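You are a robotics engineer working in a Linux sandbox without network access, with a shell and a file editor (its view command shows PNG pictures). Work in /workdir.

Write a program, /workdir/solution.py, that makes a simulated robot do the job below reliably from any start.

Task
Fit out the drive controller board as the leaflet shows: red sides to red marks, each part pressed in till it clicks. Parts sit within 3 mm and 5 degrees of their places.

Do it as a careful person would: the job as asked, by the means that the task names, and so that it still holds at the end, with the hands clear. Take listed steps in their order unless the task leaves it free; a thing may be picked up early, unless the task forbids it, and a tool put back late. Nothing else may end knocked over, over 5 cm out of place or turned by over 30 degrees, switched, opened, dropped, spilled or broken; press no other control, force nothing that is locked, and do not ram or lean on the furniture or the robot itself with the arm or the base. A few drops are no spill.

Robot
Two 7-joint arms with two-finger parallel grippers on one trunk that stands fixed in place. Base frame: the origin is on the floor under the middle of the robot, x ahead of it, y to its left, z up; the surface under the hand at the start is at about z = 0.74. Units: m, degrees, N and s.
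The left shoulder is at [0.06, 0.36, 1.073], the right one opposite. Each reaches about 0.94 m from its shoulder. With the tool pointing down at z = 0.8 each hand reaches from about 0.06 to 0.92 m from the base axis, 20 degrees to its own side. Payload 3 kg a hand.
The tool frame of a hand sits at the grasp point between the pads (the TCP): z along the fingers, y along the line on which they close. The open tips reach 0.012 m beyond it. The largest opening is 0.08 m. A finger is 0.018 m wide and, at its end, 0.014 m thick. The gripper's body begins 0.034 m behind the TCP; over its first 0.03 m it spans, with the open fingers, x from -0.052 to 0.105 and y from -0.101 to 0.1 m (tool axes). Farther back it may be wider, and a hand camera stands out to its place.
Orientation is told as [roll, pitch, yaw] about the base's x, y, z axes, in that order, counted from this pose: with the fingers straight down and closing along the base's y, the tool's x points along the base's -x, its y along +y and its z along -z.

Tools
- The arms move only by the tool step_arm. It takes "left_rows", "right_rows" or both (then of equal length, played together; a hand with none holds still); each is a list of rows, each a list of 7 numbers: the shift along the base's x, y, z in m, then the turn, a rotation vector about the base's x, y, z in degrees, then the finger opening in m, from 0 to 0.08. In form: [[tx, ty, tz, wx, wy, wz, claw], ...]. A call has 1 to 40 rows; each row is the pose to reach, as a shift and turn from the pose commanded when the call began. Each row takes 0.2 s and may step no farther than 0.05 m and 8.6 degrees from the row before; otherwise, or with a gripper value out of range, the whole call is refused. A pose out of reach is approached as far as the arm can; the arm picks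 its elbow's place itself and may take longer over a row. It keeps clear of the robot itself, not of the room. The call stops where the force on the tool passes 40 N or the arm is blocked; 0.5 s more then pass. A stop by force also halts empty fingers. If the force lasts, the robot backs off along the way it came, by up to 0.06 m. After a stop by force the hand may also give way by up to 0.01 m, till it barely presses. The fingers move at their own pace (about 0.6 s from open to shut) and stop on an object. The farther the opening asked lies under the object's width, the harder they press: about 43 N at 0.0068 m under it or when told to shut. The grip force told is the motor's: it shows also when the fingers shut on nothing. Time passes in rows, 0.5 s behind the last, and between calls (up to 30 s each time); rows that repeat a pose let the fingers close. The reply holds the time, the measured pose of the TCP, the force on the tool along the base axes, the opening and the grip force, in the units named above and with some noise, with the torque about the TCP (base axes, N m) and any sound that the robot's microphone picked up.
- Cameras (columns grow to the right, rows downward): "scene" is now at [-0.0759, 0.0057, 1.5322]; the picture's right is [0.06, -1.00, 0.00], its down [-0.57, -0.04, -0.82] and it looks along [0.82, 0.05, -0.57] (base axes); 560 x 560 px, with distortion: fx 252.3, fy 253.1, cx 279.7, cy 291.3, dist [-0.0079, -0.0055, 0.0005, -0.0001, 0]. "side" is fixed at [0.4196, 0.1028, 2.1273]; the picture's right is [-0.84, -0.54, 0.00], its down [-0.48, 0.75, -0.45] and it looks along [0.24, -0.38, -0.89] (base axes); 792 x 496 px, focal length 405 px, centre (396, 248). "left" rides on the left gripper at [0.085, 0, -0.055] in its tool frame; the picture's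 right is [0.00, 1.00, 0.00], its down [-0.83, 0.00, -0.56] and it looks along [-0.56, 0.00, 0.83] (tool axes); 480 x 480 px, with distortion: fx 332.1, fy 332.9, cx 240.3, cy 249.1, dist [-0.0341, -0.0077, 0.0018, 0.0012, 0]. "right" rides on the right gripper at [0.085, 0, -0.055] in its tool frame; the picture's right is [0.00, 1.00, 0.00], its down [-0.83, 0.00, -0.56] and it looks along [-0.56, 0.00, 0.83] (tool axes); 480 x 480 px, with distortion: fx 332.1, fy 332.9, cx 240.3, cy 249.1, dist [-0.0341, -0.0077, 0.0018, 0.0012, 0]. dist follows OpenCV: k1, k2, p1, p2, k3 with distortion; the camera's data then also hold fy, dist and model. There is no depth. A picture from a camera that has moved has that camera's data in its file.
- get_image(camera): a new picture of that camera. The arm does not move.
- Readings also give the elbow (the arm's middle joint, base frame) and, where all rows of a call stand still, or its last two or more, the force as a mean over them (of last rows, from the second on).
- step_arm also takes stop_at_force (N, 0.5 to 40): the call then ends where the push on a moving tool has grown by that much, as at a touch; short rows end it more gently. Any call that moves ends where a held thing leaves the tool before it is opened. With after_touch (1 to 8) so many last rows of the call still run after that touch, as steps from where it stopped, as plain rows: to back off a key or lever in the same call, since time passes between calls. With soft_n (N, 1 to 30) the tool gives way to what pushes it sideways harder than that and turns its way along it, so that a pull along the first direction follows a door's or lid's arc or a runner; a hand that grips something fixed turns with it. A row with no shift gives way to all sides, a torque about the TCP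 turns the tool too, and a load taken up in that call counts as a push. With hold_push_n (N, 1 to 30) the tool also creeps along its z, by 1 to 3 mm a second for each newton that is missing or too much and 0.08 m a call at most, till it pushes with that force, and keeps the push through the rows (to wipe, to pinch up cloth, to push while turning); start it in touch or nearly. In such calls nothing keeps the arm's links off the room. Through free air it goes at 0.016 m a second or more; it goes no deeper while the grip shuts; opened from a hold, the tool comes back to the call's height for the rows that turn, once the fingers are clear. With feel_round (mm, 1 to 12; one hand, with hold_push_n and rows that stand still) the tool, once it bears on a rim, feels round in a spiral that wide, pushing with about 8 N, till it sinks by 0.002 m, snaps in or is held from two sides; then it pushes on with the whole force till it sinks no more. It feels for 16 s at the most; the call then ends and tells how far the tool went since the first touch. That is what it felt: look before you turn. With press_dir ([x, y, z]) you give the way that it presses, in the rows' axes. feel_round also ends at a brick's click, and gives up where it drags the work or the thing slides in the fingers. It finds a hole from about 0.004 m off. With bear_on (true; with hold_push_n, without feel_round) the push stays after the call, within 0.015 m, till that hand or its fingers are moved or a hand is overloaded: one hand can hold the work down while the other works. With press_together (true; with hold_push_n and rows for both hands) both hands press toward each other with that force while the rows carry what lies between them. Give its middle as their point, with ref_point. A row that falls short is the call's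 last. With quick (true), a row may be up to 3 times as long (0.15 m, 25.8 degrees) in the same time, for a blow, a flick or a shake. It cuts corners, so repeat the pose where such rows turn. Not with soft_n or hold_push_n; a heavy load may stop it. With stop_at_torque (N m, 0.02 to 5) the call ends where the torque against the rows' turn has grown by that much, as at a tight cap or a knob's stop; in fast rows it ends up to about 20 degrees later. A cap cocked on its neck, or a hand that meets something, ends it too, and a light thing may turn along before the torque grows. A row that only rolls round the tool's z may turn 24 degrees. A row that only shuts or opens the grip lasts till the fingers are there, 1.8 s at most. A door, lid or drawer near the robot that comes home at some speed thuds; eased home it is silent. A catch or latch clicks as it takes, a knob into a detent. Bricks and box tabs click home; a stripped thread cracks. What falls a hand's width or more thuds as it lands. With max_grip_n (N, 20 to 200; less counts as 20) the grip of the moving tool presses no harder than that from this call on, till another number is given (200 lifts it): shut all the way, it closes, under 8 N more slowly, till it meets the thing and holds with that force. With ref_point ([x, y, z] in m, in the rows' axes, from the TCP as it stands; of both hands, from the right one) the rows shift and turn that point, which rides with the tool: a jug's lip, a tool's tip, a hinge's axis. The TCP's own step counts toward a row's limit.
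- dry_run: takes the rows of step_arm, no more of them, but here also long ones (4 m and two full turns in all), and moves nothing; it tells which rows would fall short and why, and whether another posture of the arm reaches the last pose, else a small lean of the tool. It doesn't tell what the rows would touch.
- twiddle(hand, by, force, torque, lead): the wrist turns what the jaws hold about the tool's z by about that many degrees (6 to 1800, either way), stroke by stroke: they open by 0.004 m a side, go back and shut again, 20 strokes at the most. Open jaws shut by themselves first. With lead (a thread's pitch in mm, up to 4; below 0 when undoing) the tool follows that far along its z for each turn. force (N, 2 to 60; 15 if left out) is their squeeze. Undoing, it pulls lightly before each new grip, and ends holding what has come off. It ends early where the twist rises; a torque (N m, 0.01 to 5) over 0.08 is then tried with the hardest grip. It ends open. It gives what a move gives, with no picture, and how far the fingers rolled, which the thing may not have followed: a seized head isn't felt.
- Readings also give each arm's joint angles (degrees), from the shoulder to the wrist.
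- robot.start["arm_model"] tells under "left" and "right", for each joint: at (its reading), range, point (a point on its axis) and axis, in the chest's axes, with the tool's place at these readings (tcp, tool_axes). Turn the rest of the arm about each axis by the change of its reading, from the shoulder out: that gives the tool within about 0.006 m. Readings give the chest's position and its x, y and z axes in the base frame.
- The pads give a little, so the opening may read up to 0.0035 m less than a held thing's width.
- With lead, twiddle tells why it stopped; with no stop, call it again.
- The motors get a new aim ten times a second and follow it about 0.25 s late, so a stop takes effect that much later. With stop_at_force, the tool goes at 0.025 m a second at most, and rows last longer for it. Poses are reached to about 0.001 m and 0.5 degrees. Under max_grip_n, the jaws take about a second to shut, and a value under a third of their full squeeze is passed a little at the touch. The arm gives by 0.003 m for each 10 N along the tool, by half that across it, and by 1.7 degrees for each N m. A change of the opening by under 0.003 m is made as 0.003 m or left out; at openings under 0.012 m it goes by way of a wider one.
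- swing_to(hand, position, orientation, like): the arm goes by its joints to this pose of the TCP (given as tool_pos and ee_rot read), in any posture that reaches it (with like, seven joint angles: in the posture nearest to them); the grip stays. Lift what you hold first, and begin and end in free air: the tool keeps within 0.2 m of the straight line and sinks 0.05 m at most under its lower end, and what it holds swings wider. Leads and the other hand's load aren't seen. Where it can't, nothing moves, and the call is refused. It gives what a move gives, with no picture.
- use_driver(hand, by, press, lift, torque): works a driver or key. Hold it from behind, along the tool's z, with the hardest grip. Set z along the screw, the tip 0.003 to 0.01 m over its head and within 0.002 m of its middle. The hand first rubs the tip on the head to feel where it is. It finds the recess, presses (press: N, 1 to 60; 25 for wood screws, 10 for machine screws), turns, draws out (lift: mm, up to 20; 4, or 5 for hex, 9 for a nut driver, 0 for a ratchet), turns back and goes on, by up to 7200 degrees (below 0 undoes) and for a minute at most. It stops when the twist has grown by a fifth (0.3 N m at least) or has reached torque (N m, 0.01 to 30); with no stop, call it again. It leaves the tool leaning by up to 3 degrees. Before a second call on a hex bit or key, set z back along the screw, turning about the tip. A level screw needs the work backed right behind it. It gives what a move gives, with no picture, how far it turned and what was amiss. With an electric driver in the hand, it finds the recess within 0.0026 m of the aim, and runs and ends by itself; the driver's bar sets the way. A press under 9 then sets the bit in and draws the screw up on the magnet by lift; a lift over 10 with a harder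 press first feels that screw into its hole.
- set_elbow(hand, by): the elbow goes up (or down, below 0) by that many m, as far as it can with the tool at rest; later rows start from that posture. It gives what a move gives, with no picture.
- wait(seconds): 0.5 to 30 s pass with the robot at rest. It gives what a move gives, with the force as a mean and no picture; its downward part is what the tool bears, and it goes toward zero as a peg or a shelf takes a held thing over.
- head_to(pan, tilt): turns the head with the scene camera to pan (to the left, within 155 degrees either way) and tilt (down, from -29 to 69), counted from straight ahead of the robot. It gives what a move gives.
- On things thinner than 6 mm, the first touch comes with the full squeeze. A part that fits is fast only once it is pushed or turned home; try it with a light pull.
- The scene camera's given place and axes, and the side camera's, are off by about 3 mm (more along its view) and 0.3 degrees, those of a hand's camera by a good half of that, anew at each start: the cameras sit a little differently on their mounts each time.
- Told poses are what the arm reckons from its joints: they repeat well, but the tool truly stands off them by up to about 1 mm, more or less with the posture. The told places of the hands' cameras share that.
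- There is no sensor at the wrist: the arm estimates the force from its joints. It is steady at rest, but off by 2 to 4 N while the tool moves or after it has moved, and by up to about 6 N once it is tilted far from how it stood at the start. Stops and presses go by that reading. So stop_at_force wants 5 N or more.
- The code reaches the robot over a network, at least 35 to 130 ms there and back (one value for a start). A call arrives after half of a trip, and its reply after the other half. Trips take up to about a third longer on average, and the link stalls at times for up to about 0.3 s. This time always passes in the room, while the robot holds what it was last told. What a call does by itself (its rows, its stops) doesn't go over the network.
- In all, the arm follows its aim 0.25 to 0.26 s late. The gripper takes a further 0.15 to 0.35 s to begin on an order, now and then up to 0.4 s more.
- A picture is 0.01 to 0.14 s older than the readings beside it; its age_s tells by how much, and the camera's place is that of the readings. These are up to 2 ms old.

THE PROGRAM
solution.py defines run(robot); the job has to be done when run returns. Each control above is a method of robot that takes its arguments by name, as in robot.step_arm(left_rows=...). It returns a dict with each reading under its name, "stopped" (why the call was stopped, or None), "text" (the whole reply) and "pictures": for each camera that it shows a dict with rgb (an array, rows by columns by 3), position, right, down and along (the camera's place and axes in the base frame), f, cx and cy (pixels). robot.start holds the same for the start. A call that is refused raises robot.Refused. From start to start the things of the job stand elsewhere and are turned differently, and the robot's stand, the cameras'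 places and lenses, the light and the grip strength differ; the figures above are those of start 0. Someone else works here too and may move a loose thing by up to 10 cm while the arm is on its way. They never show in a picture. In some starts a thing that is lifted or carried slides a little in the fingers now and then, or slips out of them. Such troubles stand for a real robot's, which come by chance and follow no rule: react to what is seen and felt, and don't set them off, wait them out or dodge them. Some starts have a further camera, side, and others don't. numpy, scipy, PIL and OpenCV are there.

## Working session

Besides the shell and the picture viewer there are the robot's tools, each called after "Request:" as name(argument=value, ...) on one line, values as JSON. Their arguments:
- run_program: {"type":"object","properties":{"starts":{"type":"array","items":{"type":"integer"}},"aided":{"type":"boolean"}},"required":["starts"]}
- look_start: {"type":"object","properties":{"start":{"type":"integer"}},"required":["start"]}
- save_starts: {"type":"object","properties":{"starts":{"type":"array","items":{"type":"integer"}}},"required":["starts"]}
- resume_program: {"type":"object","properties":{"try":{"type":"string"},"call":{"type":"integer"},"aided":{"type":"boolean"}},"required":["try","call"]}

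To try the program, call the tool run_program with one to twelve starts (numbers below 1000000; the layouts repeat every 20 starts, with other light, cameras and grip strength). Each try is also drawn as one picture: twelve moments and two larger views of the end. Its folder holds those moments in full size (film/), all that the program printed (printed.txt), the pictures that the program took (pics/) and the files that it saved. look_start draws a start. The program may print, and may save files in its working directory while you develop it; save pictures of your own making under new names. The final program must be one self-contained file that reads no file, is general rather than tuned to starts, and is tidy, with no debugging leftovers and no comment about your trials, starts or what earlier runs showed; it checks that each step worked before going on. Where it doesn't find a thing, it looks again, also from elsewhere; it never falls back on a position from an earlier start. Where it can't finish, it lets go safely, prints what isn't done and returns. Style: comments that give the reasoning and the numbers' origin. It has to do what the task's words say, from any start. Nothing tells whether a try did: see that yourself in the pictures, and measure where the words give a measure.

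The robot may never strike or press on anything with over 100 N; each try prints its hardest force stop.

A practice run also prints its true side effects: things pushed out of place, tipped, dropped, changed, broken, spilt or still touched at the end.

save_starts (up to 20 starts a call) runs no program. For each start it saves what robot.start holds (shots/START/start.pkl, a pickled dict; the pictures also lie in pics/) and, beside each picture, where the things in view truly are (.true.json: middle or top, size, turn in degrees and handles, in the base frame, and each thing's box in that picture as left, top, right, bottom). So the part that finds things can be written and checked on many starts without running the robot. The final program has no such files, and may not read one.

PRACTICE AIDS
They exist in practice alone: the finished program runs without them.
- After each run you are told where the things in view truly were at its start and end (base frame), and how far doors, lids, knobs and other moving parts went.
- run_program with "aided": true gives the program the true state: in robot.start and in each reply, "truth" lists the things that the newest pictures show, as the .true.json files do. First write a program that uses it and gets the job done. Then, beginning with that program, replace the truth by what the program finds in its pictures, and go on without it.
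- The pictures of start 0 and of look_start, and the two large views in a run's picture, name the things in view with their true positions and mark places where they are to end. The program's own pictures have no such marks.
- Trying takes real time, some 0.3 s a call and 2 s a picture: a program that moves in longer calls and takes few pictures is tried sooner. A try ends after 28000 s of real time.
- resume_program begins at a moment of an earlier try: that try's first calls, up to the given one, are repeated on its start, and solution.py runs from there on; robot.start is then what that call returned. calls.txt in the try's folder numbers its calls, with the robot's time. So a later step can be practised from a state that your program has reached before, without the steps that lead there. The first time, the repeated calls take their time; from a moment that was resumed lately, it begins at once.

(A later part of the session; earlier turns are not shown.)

```bash
cd /workdir; python3 -c "
import json,glob,pickle
for s in range(20):
    seen={}
    for f in glob.glob(f'shots/{s}/pics/*.true.json'):
        for t in json.load(open(f))['things']:
            seen[(t['name'],tuple(t['centre']))]=t
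    st=pickle.load(open(f'shots/{s}/start.pkl','rb'))
    print('=== start',s,list(st['pictures']),st['left_tool_pos'],st['right_tool_pos'],st['chest position'],st['head pan, tilt'])
    for k,t in sorted(seen.items()):
        print('  ',t['name'],t['centre'],t['size'],t['yaw'],t['tilt'],t['foot_top_z'],{a:b for a,b in t.items() if a not in ('name','centre','size','yaw','tilt','foot_top_z','box')} or '')
" > truth_all.txt; wc truth_all.txt; head -130 truth_all.txt; grep === truth_all.txt
```

```text
  340  4442 31086 truth_all.txt
=== start 0 ['scene', 'right', 'left', 'side'] [0.4981, 0.1767, 1.0015] [0.5378, -0.2324, 1.0102] [0.0001, 0.0001, 1.073] [3.7, 34.7]
   black radio module [0.702, 0.125, 0.758] [0.034, 0.022, 0.013] -90.0 0 [0.751, 0.764] 
   blue fuse [0.824, -0.253, 0.763] [0.005, 0.019, 0.019] -90.0 0 [0.753, 0.773] 
   blue processor module [0.702, 0.205, 0.758] [0.046, 0.018, 0.014] -90.0 0 [0.751, 0.765] 
   drive controller board [0.692, -0.055, 0.769] [0.25, 0.166, 0.037] -90.0 0 [0.751, 0.788] 
   green terminal block [0.826, 0.104, 0.762] [0.021, 0.012, 0.02] -90.0 2 [0.752, 0.772] 
   green terminal block [0.826, 0.146, 0.762] [0.021, 0.012, 0.02] -90.0 2 [0.752, 0.772] 
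   green terminal block [0.826, 0.188, 0.762] [0.021, 0.012, 0.02] -90.0 2 [0.752, 0.772] 
   green terminal block [0.826, 0.23, 0.762] [0.021, 0.012, 0.02] -90.0 2 [0.752, 0.772] 
   grey relay [0.757, -0.235, 0.77] [0.023, 0.016, 0.034] -90.0 0 [0.753, 0.787] 
   orange terminal block [0.826, -0.34, 0.762] [0.016, 0.012, 0.02] -90.0 2 [0.752, 0.772] 
   purple driver module [0.762, 0.104, 0.761] [0.02, 0.015, 0.019] -90.0 0 [0.751, 0.77] 
   purple driver module [0.762, 0.146, 0.761] [0.02, 0.015, 0.019] -90.0 0 [0.751, 0.77] 
   purple driver module [0.762, 0.188, 0.761] [0.02, 0.015, 0.019] -90.0 0 [0.751, 0.77] 
   purple driver module [0.762, 0.23, 0.761] [0.02, 0.015, 0.019] -90.0 0 [0.751, 0.77] 
   red fuse [0.824, -0.215, 0.763] [0.005, 0.019, 0.019] -90.0 0 [0.753, 0.773] 
   yellow fuse [0.824, -0.291, 0.763] [0.005, 0.019, 0.019] -90.0 0 [0.753, 0.773] 
=== start 1 ['scene', 'right', 'left', 'side'] [0.6266, 0.2152, 1.0423] [0.5272, -0.292, 1.0636] [0.0001, 0.0002, 1.073] [-4.3, 34.6]
   black radio module [0.696, 0.12, 0.758] [0.034, 0.022, 0.013] -87.0 0 [0.751, 0.764] 
   blue fuse [0.836, -0.252, 0.763] [0.005, 0.019, 0.019] -87.0 0 [0.753, 0.773] 
   blue processor module [0.692, 0.201, 0.758] [0.046, 0.018, 0.014] -87.0 0 [0.751, 0.765] 
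   drive controller board [0.695, -0.06, 0.769] [0.25, 0.166, 0.037] -87.0 0 [0.751, 0.788] 
   green terminal block [0.815, 0.231, 0.762] [0.021, 0.012, 0.02] -87.0 2 [0.752, 0.772] 
   green terminal block [0.817, 0.189, 0.762] [0.021, 0.012, 0.02] -87.0 2 [0.752, 0.772] 
   green terminal block [0.819, 0.147, 0.762] [0.021, 0.012, 0.02] -87.0 2 [0.752, 0.772] 
   green terminal block [0.821, 0.105, 0.762] [0.021, 0.012, 0.02] -87.0 2 [0.752, 0.772] 
   grey relay [0.768, -0.237, 0.77] [0.023, 0.016, 0.034] -87.0 0 [0.753, 0.787] 
   orange terminal block [0.842, -0.339, 0.762] [0.016, 0.012, 0.02] -87.0 2 [0.752, 0.772] 
   purple driver module [0.751, 0.228, 0.761] [0.02, 0.015, 0.019] -87.0 0 [0.751, 0.77] 
   purple driver module [0.753, 0.186, 0.761] [0.02, 0.015, 0.019] -87.0 0 [0.751, 0.77] 
   purple driver module [0.755, 0.144, 0.761] [0.02, 0.015, 0.019] -87.0 0 [0.751, 0.77] 
   purple driver module [0.757, 0.102, 0.761] [0.02, 0.015, 0.019] -87.0 0 [0.751, 0.77] 
   red fuse [0.834, -0.214, 0.763] [0.005, 0.019, 0.019] -87.0 0 [0.753, 0.773] 
   yellow fuse [0.838, -0.29, 0.763] [0.005, 0.019, 0.019] -87.0 0 [0.753, 0.773] 
=== start 2 ['scene', 'right', 'left', 'side'] [0.672, 0.1602, 1.0853] [0.5569, -0.2621, 1.052] [0.0, 0.0002, 1.0729] [1.2, 48.9]
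   black radio module [0.702, 0.125, 0.758] [0.034, 0.022, 0.013] -90.0 0 [0.751, 0.764] 
   blue fuse [0.824, -0.253, 0.763] [0.005, 0.019, 0.019] -90.0 0 [0.753, 0.773] 
   blue processor module [0.702, 0.205, 0.758] [0.046, 0.018, 0.014] -90.0 0 [0.751, 0.765] 
   drive controller board [0.692, -0.055, 0.769] [0.25, 0.166, 0.037] -90.0 0 [0.751, 0.788] 
   green terminal block [0.826, 0.104, 0.762] [0.021, 0.012, 0.02] -90.0 2 [0.752, 0.772] 
   green terminal block [0.826, 0.146, 0.762] [0.021, 0.012, 0.02] -90.0 2 [0.752, 0.772] 
   green terminal block [0.826, 0.188, 0.762] [0.021, 0.012, 0.02] -90.0 2 [0.752, 0.772] 
   green terminal block [0.826, 0.23, 0.762] [0.021, 0.012, 0.02] -90.0 2 [0.752, 0.772] 
   grey relay [0.757, -0.235, 0.77] [0.023, 0.016, 0.034] -90.0 0 [0.753, 0.787] 
   orange terminal block [0.826, -0.34, 0.762] [0.016, 0.012, 0.02] -90.0 2 [0.752, 0.772] 
   purple driver module [0.762, 0.104, 0.761] [0.02, 0.015, 0.019] -90.0 0 [0.751, 0.77] 
   purple driver module [0.762, 0.146, 0.761] [0.02, 0.015, 0.019] -90.0 0 [0.751, 0.77] 
   purple driver module [0.762, 0.188, 0.761] [0.02, 0.015, 0.019] -90.0 0 [0.751, 0.77] 
   purple driver module [0.762, 0.23, 0.761] [0.02, 0.015, 0.019] -90.0 0 [0.751, 0.77] 
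   red fuse [0.824, -0.215, 0.763] [0.005, 0.019, 0.019] -90.0 0 [0.753, 0.773] 
   yellow fuse [0.824, -0.291, 0.763] [0.005, 0.019, 0.019] -90.0 0 [0.753, 0.773] 
=== start 3 ['scene', 'right', 'left', 'side'] [0.5351, 0.1697, 0.9971] [0.6201, -0.284, 1.0744] [-0.0, -0.0001, 1.073] [-3.3, 44.2]
   black radio module [0.702, 0.125, 0.758] [0.034, 0.022, 0.013] -90.0 0 [0.751, 0.764] 
   blue fuse [0.824, -0.253, 0.763] [0.005, 0.019, 0.019] -90.0 0 [0.753, 0.773] 
   blue processor module [0.702, 0.206, 0.758] [0.046, 0.018, 0.014] -90.0 0 [0.751, 0.765] 
   drive controller board [0.692, -0.055, 0.769] [0.25, 0.166, 0.037] -90.0 0 [0.751, 0.788] 
   green terminal block [0.826, 0.104, 0.762] [0.021, 0.012, 0.02] -90.0 2 [0.752, 0.772] 
   green terminal block [0.826, 0.146, 0.762] [0.021, 0.012, 0.02] -90.0 2 [0.752, 0.772] 
   green terminal block [0.826, 0.188, 0.762] [0.021, 0.012, 0.02] -90.0 2 [0.752, 0.772] 
   green terminal block [0.826, 0.23, 0.762] [0.021, 0.012, 0.02] -90.0 2 [0.752, 0.772] 
   grey relay [0.757, -0.235, 0.77] [0.023, 0.016, 0.034] -90.0 0 [0.753, 0.787] 
   orange terminal block [0.826, -0.34, 0.762] [0.016, 0.012, 0.02] -90.0 2 [0.752, 0.772] 
   purple driver module [0.762, 0.104, 0.761] [0.02, 0.015, 0.019] -90.0 0 [0.751, 0.77] 
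   purple driver module [0.762, 0.146, 0.761] [0.02, 0.015, 0.019] -90.0 0 [0.751, 0.77] 
   purple driver module [0.762, 0.188, 0.761] [0.02, 0.015, 0.019] -90.0 0 [0.751, 0.77] 
   purple driver module [0.762, 0.23, 0.761] [0.02, 0.015, 0.019] -90.0 0 [0.751, 0.77] 
   red fuse [0.824, -0.215, 0.763] [0.005, 0.019, 0.019] -90.0 0 [0.753, 0.773] 
   yellow fuse [0.824, -0.291, 0.763] [0.005, 0.019, 0.019] -90.0 0 [0.753, 0.773] 
=== start 4 ['scene', 'right', 'left', 'side'] [0.6146, 0.1575, 1.0173] [0.477, -0.289, 1.0594] [0.0001, 0.0, 1.0729] [0.5, 48.9]
   black radio module [0.704, 0.115, 0.758] [0.034, 0.022, 0.013] -89.0 0 [0.751, 0.764] 
   blue fuse [0.832, -0.262, 0.763] [0.005, 0.019, 0.019] -89.0 0 [0.753, 0.773] 
   blue processor module [0.703, 0.195, 0.758] [0.046, 0.018, 0.014] -89.0 0 [0.751, 0.765] 
   drive controller board [0.697, -0.065, 0.769] [0.25, 0.166, 0.037] -89.0 0 [0.751, 0.788] 
   green terminal block [0.827, 0.179, 0.762] [0.021, 0.012, 0.02] -89.0 2 [0.752, 0.772] 
   green terminal block [0.827, 0.221, 0.762] [0.021, 0.012, 0.02] -89.0 2 [0.752, 0.772] 
   green terminal block [0.828, 0.137, 0.762] [0.021, 0.012, 0.02] -89.0 2 [0.752, 0.772] 
   green terminal block [0.829, 0.095, 0.762] [0.021, 0.012, 0.02] -89.0 2 [0.752, 0.772] 
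   grey relay [0.764, -0.245, 0.77] [0.023, 0.016, 0.034] -89.0 0 [0.753, 0.787] 
   orange terminal block [0.835, -0.349, 0.762] [0.016, 0.012, 0.02] -89.0 2 [0.752, 0.772] 
   purple driver module [0.763, 0.178, 0.761] [0.02, 0.015, 0.019] -89.0 0 [0.751, 0.77] 
   purple driver module [0.763, 0.22, 0.761] [0.02, 0.015, 0.019] -89.0 0 [0.751, 0.77] 
   purple driver module [0.764, 0.095, 0.761] [0.02, 0.015, 0.019] -89.0 0 [0.751, 0.77] 
   purple driver module [0.764, 0.136, 0.761] [0.02, 0.015, 0.019] -89.0 0 [0.751, 0.77] 
   red fuse [0.831, -0.224, 0.763] [0.005, 0.019, 0.019] -89.0 0 [0.753, 0.773] 
   yellow fuse [0.832, -0.3, 0.763] [0.005, 0.019, 0.019] -89.0 0 [0.753, 0.773] 
=== start 5 ['scene', 'right', 'left', 'side'] [0.5258, 0.211, 1.0734] [0.4583, -0.2639, 1.098] [0.0, -0.0001, 1.073] [-2.2, 43.7]
   black radio module [0.702, 0.125, 0.758] [0.034, 0.022, 0.013] -90.0 0 [0.751, 0.764] 
   blue fuse [0.824, -0.253, 0.763] [0.005, 0.019, 0.019] -90.0 0 [0.753, 0.773] 
   blue processor module [0.702, 0.206, 0.758] [0.046, 0.018, 0.014] -90.0 0 [0.751, 0.765] 
   drive controller board [0.692, -0.055, 0.769] [0.25, 0.166, 0.037] -90.0 0 [0.751, 0.788] 
   green terminal block [0.826, 0.104, 0.762] [0.021, 0.012, 0.02] -90.0 2 [0.752, 0.772] 
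   green terminal block [0.826, 0.146, 0.762] [0.021, 0.012, 0.02] -90.0 2 [0.752, 0.772] 
   green terminal block [0.826, 0.188, 0.762] [0.021, 0.012, 0.02] -90.0 2 [0.752, 0.772] 
   green terminal block [0.826, 0.23, 0.762] [0.021, 0.012, 0.02] -90.0 2 [0.752, 0.772] 
   grey relay [0.757, -0.235, 0.77] [0.023, 0.016, 0.034] -90.0 0 [0.753, 0.787] 
   orange terminal block [0.826, -0.34, 0.762] [0.016, 0.012, 0.02] -90.0 2 [0.752, 0.772] 
   purple driver module [0.762, 0.104, 0.761] [0.02, 0.015, 0.019] -90.0 0 [0.751, 0.77] 
   purple driver module [0.762, 0.146, 0.761] [0.02, 0.015, 0.019] -90.0 0 [0.751, 0.77] 
   purple driver module [0.762, 0.188, 0.761] [0.02, 0.015, 0.019] -90.0 0 [0.751, 0.77] 
   purple driver module [0.762, 0.23, 0.761] [0.02, 0.015, 0.019] -90.0 0 [0.751, 0.77] 
   red fuse [0.824, -0.215, 0.763] [0.005, 0.019, 0.019] -90.0 0 [0.753, 0.773] 
   yellow fuse [0.824, -0.291, 0.763] [0.005, 0.019, 0.019] -90.0 0 [0.753, 0.773] 
=== start 6 ['scene', 'right', 'left', 'side'] [0.4773, 0.1989, 1.007] [0.6139, -0.2463, 1.0736] [0.0001, -0.0, 1.073] [2.7, 40.3]
   black radio module [0.704, 0.133, 0.758] [0.034, 0.022, 0.013] -90.0 0 [0.751, 0.764] 
   blue fuse [0.824, -0.246, 0.763] [0.005, 0.019, 0.019] -90.0 0 [0.753, 0.773] 
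   blue processor module [0.704, 0.213, 0.758] [0.046, 0.018, 0.014] -90.0 0 [0.751, 0.765] 
   drive controller board [0.693, -0.047, 0.769] [0.25, 0.166, 0.037] -90.0 0 [0.751, 0.788] 
   green terminal block [0.828, 0.111, 0.762] [0.021, 0.012, 0.02] -90.0 2 [0.752, 0.772] 
   green terminal block [0.828, 0.153, 0.762] [0.021, 0.012, 0.02] -90.0 2 [0.752, 0.772] 
   green terminal block [0.828, 0.195, 0.762] [0.021, 0.012, 0.02] -90.0 2 [0.752, 0.772] 
   green terminal block [0.828, 0.237, 0.762] [0.021, 0.012, 0.02] -90.0 2 [0.752, 0.772] 
   grey relay [0.758, -0.228, 0.77] [0.023, 0.016, 0.034] -90.0 0 [0.753, 0.787] 
   orange terminal block [0.826, -0.333, 0.762] [0.016, 0.012, 0.02] -90.0 2 [0.752, 0.772] 
   purple driver module [0.763, 0.111, 0.761] [0.02, 0.015, 0.019] -90.0 0 [0.751, 0.77] 
   purple driver module [0.764, 0.153, 0.761] [0.02, 0.015, 0.019] -90.0 0 [0.751, 0.77] 
   purple driver module [0.764, 0.195, 0.761] [0.02, 0.015, 0.019] -90.0 0 [0.751, 0.77] 
   purple driver module [0.764, 0.237, 0.761] [0.02, 0.015, 0.019] -90.0 0 [0.751, 0.77] 
   red fuse [0.825, -0.208, 0.763] [0.005, 0.019, 0.019] -90.0 0 [0.753, 0.773] 
   yellow fuse [0.824, -0.284, 0.763] [0.005, 0.019, 0.019] -90.0 0 [0.753, 0.773] 
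=== start 7 ['scene', 'right', 'left', 'side'] [0.5612, 0.1774, 1.0428] [0.5697, -0.2769, 1.0296] [-0.0, -0.0, 1.073] [-4.3, 35.6]
   black radio module [0.702, 0.125, 0.758] [0.034, 0.022, 0.013] -90.0 0 [0.751, 0.764] 
   blue fuse [0.824, -0.253, 0.763] [0.005, 0.019, 0.019] -90.0 0 [0.753, 0.773] 
   blue processor module [0.702, 0.205, 0.758] [0.046, 0.018, 0.014] -90.0 0 [0.751, 0.765] 
   drive controller board [0.692, -0.055, 0.769] [0.25, 0.166, 0.037] -90.0 0 [0.751, 0.788] 
   green terminal block [0.826, 0.104, 0.762] [0.021, 0.012, 0.02] -90.0 2 [0.752, 0.772] 
   green terminal block [0.826, 0.146, 0.762] [0.021, 0.012, 0.02] -90.0 2 [0.752, 0.772] 
   green terminal block [0.826, 0.188, 0.762] [0.021, 0.012, 0.02] -90.0 2 [0.752, 0.772] 
   green terminal block [0.826, 0.23, 0.762] [0.021, 0.012, 0.02] -90.0 2 [0.752, 0.772] 
   grey relay [0.757, -0.235, 0.77] [0.023, 0.016, 0.034] -90.0 0 [0.753, 0.787] 
   orange terminal block [0.826, -0.34, 0.762] [0.016, 0.012, 0.02] -90.0 2 [0.752, 0.772] 
=== start 0 ['scene', 'right', 'left', 'side'] [0.4981, 0.1767, 1.0015] [0.5378, -0.2324, 1.0102] [0.0001, 0.0001, 1.073] [3.7, 34.7]
=== start 1 ['scene', 'right', 'left', 'side'] [0.6266, 0.2152, 1.0423] [0.5272, -0.292, 1.0636] [0.0001, 0.0002, 1.073] [-4.3, 34.6]
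=== start 2 ['scene', 'right', 'left', 'side'] [0.672, 0.1602, 1.0853] [0.5569, -0.2621, 1.052] [0.0, 0.0002, 1.0729] [1.2, 48.9]
=== start 3 ['scene', 'right', 'left', 'side'] [0.5351, 0.1697, 0.9971] [0.6201, -0.284, 1.0744] [-0.0, -0.0001, 1.073] [-3.3, 44.2]
=== start 4 ['scene', 'right', 'left', 'side'] [0.6146, 0.1575, 1.0173] [0.477, -0.289, 1.0594] [0.0001, 0.0, 1.0729] [0.5, 48.9]
=== start 5 ['scene', 'right', 'left', 'side'] [0.5258, 0.211, 1.0734] [0.4583, -0.2639, 1.098] [0.0, -0.0001, 1.073] [-2.2, 43.7]
=== start 6 ['scene', 'right', 'left', 'side'] [0.4773, 0.1989, 1.007] [0.6139, -0.2463, 1.0736] [0.0001, -0.0, 1.073] [2.7, 40.3]
=== start 7 ['scene', 'right', 'left', 'side'] [0.5612, 0.1774, 1.0428] [0.5697, -0.2769, 1.0296] [-0.0, -0.0, 1.073] [-4.3, 35.6]
=== start 8 ['scene', 'right', 'left', 'side'] [0.6015, 0.1684, 1.0077] [0.5405, -0.3447, 1.0686] [0.0001, 0.0001, 1.0729] [-4.4, 57.1]
=== start 9 ['scene', 'right', 'left', 'side'] [0.6025, 0.1637, 1.0425] [0.5392, -0.296, 1.0626] [0.0003, 0.0001, 1.0731] [-2.1, 41.5]
=== start 10 ['scene', 'right', 'left', 'side'] [0.6195, 0.2281, 1.0608] [0.611, -0.2931, 1.0647] [0.0001, 0.0001, 1.073] [4.7, 52.7]
=== start 11 ['scene', 'right', 'left', 'side'] [0.513, 0.1422, 1.1013] [0.4434, -0.2713, 1.0955] [-0.0001, 0.0, 1.0731] [-6.1, 52.3]
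=== start 12 ['scene', 'right', 'left', 'side'] [0.569, 0.2432, 1.0408] [0.3433, -0.6699, 1.0019] [0.0001, -0.0002, 1.0731] [-11.2, 49.5]
=== start 13 ['scene', 'right', 'left', 'side'] [0.4963, 0.1437, 1.0858] [0.6104, -0.2735, 1.0002] [0.0002, 0.0001, 1.073] [-1.7, 43.4]
=== start 14 ['scene', 'right', 'left', 'side'] [0.6312, 0.2725, 1.0779] [0.46, -0.2412, 1.0779] [-0.0, 0.0002, 1.0732] [4.8, 44.3]
=== start 15 ['scene', 'right', 'left', 'side'] [0.5154, 0.1537, 1.0789] [0.5526, -0.3513, 1.0689] [0.0001, 0.0, 1.0729] [5.1, 48.1]
=== start 16 ['scene', 'right', 'left', 'side'] [0.6585, 0.2163, 1.0231] [0.5033, -0.2592, 1.0099] [-0.0, -0.0001, 1.0732] [-5.2, 46.4]
=== start 17 ['scene', 'right', 'left', 'side'] [0.62, 0.161, 1.0184] [0.5721, -0.27, 1.037] [-0.0, 0.0002, 1.0729] [-1.1, 50.9]
=== start 18 ['scene', 'right', 'left', 'side'] [0.6373, 0.2335, 1.0827] [0.5625, -0.3721, 1.0639] [-0.0001, 0.0001, 1.073] [3.3, 46.2]
=== start 19 ['scene', 'right', 'left', 'side'] [0.5287, 0.2194, 1.0747] [0.5491, -0.2336, 1.0102] [-0.0001, 0.0001, 1.073] [2.1, 32.2]
```

Request:
look_start(start=1)

```text
time_s: 0.0
left_tool_pos: [0.6266, 0.2152, 1.0423]
left_ee_rot: [0.0, 0.0, 0.1]
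left_contact_force: [0.0, 0.0, 0.0]
left_ft_torque: [0.0, 0.0, 0.0]
left_finger_gap: 0.0799
left_grip_force: 0.0
left_joint angles: [10.0, 7.8, 4.5, 112.9, -0.7, 59.2, 15.0]
left_elbow: [0.1822, 0.3322, 1.375]
right_tool_pos: [0.5272, -0.292, 1.0636]
right_ee_rot: [0.0, 0.0, 0.0]
right_contact_force: [0.0, 0.0, 0.0]
right_ft_torque: [0.0, 0.0, 0.0]
right_finger_gap: 0.0799
right_grip_force: 0.1
right_joint angles: [3.7, -12.4, 4.4, 133.6, 1.1, 58.7, 7.4]
right_elbow: [0.0719, -0.353, 1.3989]
chest position: [0.0001, 0.0002, 1.073]
chest axes: [[1.0, 0.0, 0.0], [0.0, 1.0, 0.0], [0.0, 0.0, 1.0]]
head pan, tilt: [-4.3, 34.6]
pictures: runs/002_start1/pics/000_scene.png, runs/002_start1/pics/000_right.png, runs/002_start1/pics/000_left.png, runs/002_start1/pics/000_side.png
```

```bash
cd /workdir; grep -E "board|===|relay|orange" truth_all.txt | cut -c1-120; cut -d[ -f1 truth_all.txt | grep -v === | sort | uniq -c
python3 -c "
from PIL import Image
ims=[Image.open(f'shots/{s}/pics/000_side.png').crop((130,180,530,496)) for s in range(20)]
W,H=400,316
m=Image.new('RGB',(W*5,H*4))
for i,im in enumerate(ims): m.paste(im,((i%5)*W,(i//5)*H))
m.save('/tmp/m_side.png')
ims=[Image.open(f'shots/{s}/pics/000_scene.png').resize((400,400)) for s in range(20)]
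W,H=400,400
m=Image.new('RGB',(W*5,H*4))
for i,im in enumerate(ims): m.paste(im,((i%5)*W,(i//5)*H))
m.save('/tmp/m_scene.png')
for c in ['left','right']:
  ims=[Image.open(f'shots/{s}/pics/000_{c}.png').resize((400,400)) for s in range(20)]
  m=Image.new('RGB',(W*5,H*4))
  for i,im in enumerate(ims): m.paste(im,((i%5)*W,(i//5)*H))
  m.save(f'/tmp/m_{c}.png')
"
```

```text
=== start 0 ['scene', 'right', 'left', 'side'] [0.4981, 0.1767, 1.0015] [0.5378, -0.2324, 1.0102] [0.0001, 0.0001, 1.073
   drive controller board [0.692, -0.055, 0.769] [0.25, 0.166, 0.037] -90.0 0 [0.751, 0.788] 
   grey relay [0.757, -0.235, 0.77] [0.023, 0.016, 0.034] -90.0 0 [0.753, 0.787] 
   orange terminal block [0.826, -0.34, 0.762] [0.016, 0.012, 0.02] -90.0 2 [0.752, 0.772] 
=== start 1 ['scene', 'right', 'left', 'side'] [0.6266, 0.2152, 1.0423] [0.5272, -0.292, 1.0636] [0.0001, 0.0002, 1.073]
   drive controller board [0.695, -0.06, 0.769] [0.25, 0.166, 0.037] -87.0 0 [0.751, 0.788] 
   grey relay [0.768, -0.237, 0.77] [0.023, 0.016, 0.034] -87.0 0 [0.753, 0.787] 
   orange terminal block [0.842, -0.339, 0.762] [0.016, 0.012, 0.02] -87.0 2 [0.752, 0.772] 
=== start 2 ['scene', 'right', 'left', 'side'] [0.672, 0.1602, 1.0853] [0.5569, -0.2621, 1.052] [0.0, 0.0002, 1.0729] [1
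   drive controller board [0.692, -0.055, 0.769] [0.25, 0.166, 0.037] -90.0 0 [0.751, 0.788] 
   grey relay [0.757, -0.235, 0.77] [0.023, 0.016, 0.034] -90.0 0 [0.753, 0.787] 
   orange terminal block [0.826, -0.34, 0.762] [0.016, 0.012, 0.02] -90.0 2 [0.752, 0.772] 
=== start 3 ['scene', 'right', 'left', 'side'] [0.5351, 0.1697, 0.9971] [0.6201, -0.284, 1.0744] [-0.0, -0.0001, 1.073] 
   drive controller board [0.692, -0.055, 0.769] [0.25, 0.166, 0.037] -90.0 0 [0.751, 0.788] 
   grey relay [0.757, -0.235, 0.77] [0.023, 0.016, 0.034] -90.0 0 [0.753, 0.787] 
   orange terminal block [0.826, -0.34, 0.762] [0.016, 0.012, 0.02] -90.0 2 [0.752, 0.772] 
=== start 4 ['scene', 'right', 'left', 'side'] [0.6146, 0.1575, 1.0173] [0.477, -0.289, 1.0594] [0.0001, 0.0, 1.0729] [0
   drive controller board [0.697, -0.065, 0.769] [0.25, 0.166, 0.037] -89.0 0 [0.751, 0.788] 
   grey relay [0.764, -0.245, 0.77] [0.023, 0.016, 0.034] -89.0 0 [0.753, 0.787] 
   orange terminal block [0.835, -0.349, 0.762] [0.016, 0.012, 0.02] -89.0 2 [0.752, 0.772] 
=== start 5 ['scene', 'right', 'left', 'side'] [0.5258, 0.211, 1.0734] [0.4583, -0.2639, 1.098] [0.0, -0.0001, 1.073] [-
   drive controller board [0.692, -0.055, 0.769] [0.25, 0.166, 0.037] -90.0 0 [0.751, 0.788] 
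   grey relay [0.757, -0.235, 0.77] [0.023, 0.016, 0.034] -90.0 0 [0.753, 0.787] 
   orange terminal block [0.826, -0.34, 0.762] [0.016, 0.012, 0.02] -90.0 2 [0.752, 0.772] 
=== start 6 ['scene', 'right', 'left', 'side'] [0.4773, 0.1989, 1.007] [0.6139, -0.2463, 1.0736] [0.0001, -0.0, 1.073] [
   drive controller board [0.693, -0.047, 0.769] [0.25, 0.166, 0.037] -90.0 0 [0.751, 0.788] 
   grey relay [0.758, -0.228, 0.77] [0.023, 0.016, 0.034] -90.0 0 [0.753, 0.787] 
   orange terminal block [0.826, -0.333, 0.762] [0.016, 0.012, 0.02] -90.0 2 [0.752, 0.772] 
=== start 7 ['scene', 'right', 'left', 'side'] [0.5612, 0.1774, 1.0428] [0.5697, -0.2769, 1.0296] [-0.0, -0.0, 1.073] [-
   drive controller board [0.692, -0.055, 0.769] [0.25, 0.166, 0.037] -90.0 0 [0.751, 0.788] 
   grey relay [0.757, -0.235, 0.77] [0.023, 0.016, 0.034] -90.0 0 [0.753, 0.787] 
   orange terminal block [0.826, -0.34, 0.762] [0.016, 0.012, 0.02] -90.0 2 [0.752, 0.772] 
=== start 8 ['scene', 'right', 'left', 'side'] [0.6015, 0.1684, 1.0077] [0.5405, -0.3447, 1.0686] [0.0001, 0.0001, 1.072
   drive controller board [0.692, -0.055, 0.769] [0.25, 0.166, 0.037] -90.0 0 [0.751, 0.788] 
   grey relay [0.757, -0.235, 0.77] [0.023, 0.016, 0.034] -90.0 0 [0.753, 0.787] 
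   orange terminal block [0.826, -0.34, 0.762] [0.016, 0.012, 0.02] -90.0 2 [0.752, 0.772] 
=== start 9 ['scene', 'right', 'left', 'side'] [0.6025, 0.1637, 1.0425] [0.5392, -0.296, 1.0626] [0.0003, 0.0001, 1.0731
   drive controller board [0.692, -0.055, 0.769] [0.25, 0.166, 0.037] -90.0 0 [0.751, 0.788] 
   grey relay [0.757, -0.235, 0.77] [0.023, 0.016, 0.034] -90.0 0 [0.753, 0.787] 
   orange terminal block [0.826, -0.34, 0.762] [0.016, 0.012, 0.02] -90.0 2 [0.752, 0.772] 
=== start 10 ['scene', 'right', 'left', 'side'] [0.6195, 0.2281, 1.0608] [0.611, -0.2931, 1.0647] [0.0001, 0.0001, 1.073
   drive controller board [0.694, -0.068, 0.769] [0.25, 0.166, 0.037] -90.0 0 [0.751, 0.788] 
   grey relay [0.76, -0.247, 0.77] [0.023, 0.016, 0.034] -90.0 0 [0.753, 0.787] 
   orange terminal block [0.83, -0.352, 0.762] [0.016, 0.012, 0.02] -90.0 2 [0.752, 0.772] 
=== start 11 ['scene', 'right', 'left', 'side'] [0.513, 0.1422, 1.1013] [0.4434, -0.2713, 1.0955] [-0.0001, 0.0, 1.0731]
   drive controller board [0.692, -0.055, 0.769] [0.25, 0.166, 0.037] -90.0 0 [0.751, 0.788] 
   grey relay [0.757, -0.235, 0.77] [0.023, 0.016, 0.034] -90.0 0 [0.753, 0.787] 
   orange terminal block [0.826, -0.34, 0.762] [0.016, 0.012, 0.02] -90.0 2 [0.752, 0.772] 
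=== start 12 ['scene', 'right', 'left', 'side'] [0.569, 0.2432, 1.0408] [0.3433, -0.6699, 1.0019] [0.0001, -0.0002, 1.07
   drive controller board [0.694, -0.05, 0.769] [0.25, 0.166, 0.037] -88.0 0 [0.751, 0.788] 
   grey relay [0.764, -0.228, 0.77] [0.023, 0.016, 0.034] -88.0 0 [0.753, 0.787] 
   grey relay [0.766, -0.288, 0.77] [0.023, 0.016, 0.034] -88.0 0 [0.753, 0.787] 
   orange terminal block [0.836, -0.331, 0.762] [0.016, 0.012, 0.02] -88.0 2 [0.752, 0.772] 
=== start 13 ['scene', 'right', 'left', 'side'] [0.4963, 0.1437, 1.0858] [0.6104, -0.2735, 1.0002] [0.0002, 0.0001, 1.07
   drive controller board [0.692, -0.055, 0.769] [0.25, 0.166, 0.037] -90.0 0 [0.751, 0.788] 
   grey relay [0.757, -0.235, 0.77] [0.023, 0.016, 0.034] -90.0 0 [0.753, 0.787] 
   orange terminal block [0.826, -0.34, 0.762] [0.016, 0.012, 0.02] -90.0 2 [0.752, 0.772] 
=== start 14 ['scene', 'right', 'left', 'side'] [0.6312, 0.2725, 1.0779] [0.46, -0.2412, 1.0779] [-0.0, 0.0002, 1.0732] 
   drive controller board [0.692, -0.055, 0.769] [0.25, 0.166, 0.037] -90.0 0 [0.751, 0.788] 
   grey relay [0.757, -0.235, 0.77] [0.023, 0.016, 0.034] -90.0 0 [0.753, 0.787] 
   orange terminal block [0.826, -0.34, 0.762] [0.016, 0.012, 0.02] -90.0 2 [0.752, 0.772] 
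=== start 15 ['scene', 'right', 'left', 'side'] [0.5154, 0.1537, 1.0789] [0.5526, -0.3513, 1.0689] [0.0001, 0.0, 1.0729]
   drive controller board [0.692, -0.055, 0.769] [0.25, 0.166, 0.037] -90.0 0 [0.751, 0.788] 
   grey relay [0.757, -0.235, 0.77] [0.023, 0.016, 0.034] -90.0 0 [0.753, 0.787] 
   orange terminal block [0.826, -0.34, 0.762] [0.016, 0.012, 0.02] -90.0 2 [0.752, 0.772] 
=== start 16 ['scene', 'right', 'left', 'side'] [0.6585, 0.2163, 1.0231] [0.5033, -0.2592, 1.0099] [-0.0, -0.0001, 1.073
   drive controller board [0.692, -0.055, 0.769] [0.25, 0.166, 0.037] -90.0 0 [0.751, 0.788] 
   grey relay [0.757, -0.235, 0.77] [0.023, 0.016, 0.034] -90.0 0 [0.753, 0.787] 
   orange terminal block [0.826, -0.34, 0.762] [0.016, 0.012, 0.02] -90.0 2 [0.752, 0.772] 
=== start 17 ['scene', 'right', 'left', 'side'] [0.62, 0.161, 1.0184] [0.5721, -0.27, 1.037] [-0.0, 0.0002, 1.0729] [-1.
   drive controller board [0.692, -0.055, 0.769] [0.25, 0.166, 0.037] -90.0 0 [0.751, 0.788] 
   grey relay [0.757, -0.235, 0.77] [0.023, 0.016, 0.034] -90.0 0 [0.753, 0.787] 
   orange terminal block [0.826, -0.34, 0.762] [0.016, 0.012, 0.02] -90.0 2 [0.752, 0.772] 
=== start 18 ['scene', 'right', 'left', 'side'] [0.6373, 0.2335, 1.0827] [0.5625, -0.3721, 1.0639] [-0.0001, 0.0001, 1.0
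   drive controller board [0.692, -0.055, 0.769] [0.25, 0.166, 0.037] -90.0 0 [0.751, 0.788] 
   grey relay [0.757, -0.235, 0.77] [0.023, 0.016, 0.034] -90.0 0 [0.753, 0.787] 
   orange terminal block [0.826, -0.34, 0.762] [0.016, 0.012, 0.02] -90.0 2 [0.752, 0.772] 
=== start 19 ['scene', 'right', 'left', 'side'] [0.5287, 0.2194, 1.0747] [0.5491, -0.2336, 1.0102] [-0.0001, 0.0001, 1.0
   drive controller board [0.692, -0.055, 0.769] [0.25, 0.166, 0.037] -90.0 0 [0.751, 0.788] 
   grey relay [0.757, -0.235, 0.77] [0.023, 0.016, 0.034] -90.0 0 [0.753, 0.787] 
   orange terminal block [0.826, -0.34, 0.762] [0.016, 0.012, 0.02] -90.0 2 [0.752, 0.772] 
     20    black radio module 
     19    blue fuse 
     20    blue processor module 
     20    drive controller board 
     80    green terminal block 
     21    grey relay 
     20    orange terminal block 
     80    purple driver module 
     19    red fuse 
      1    teal display module 
      1    white gyro module 
     19    yellow fuse 
```

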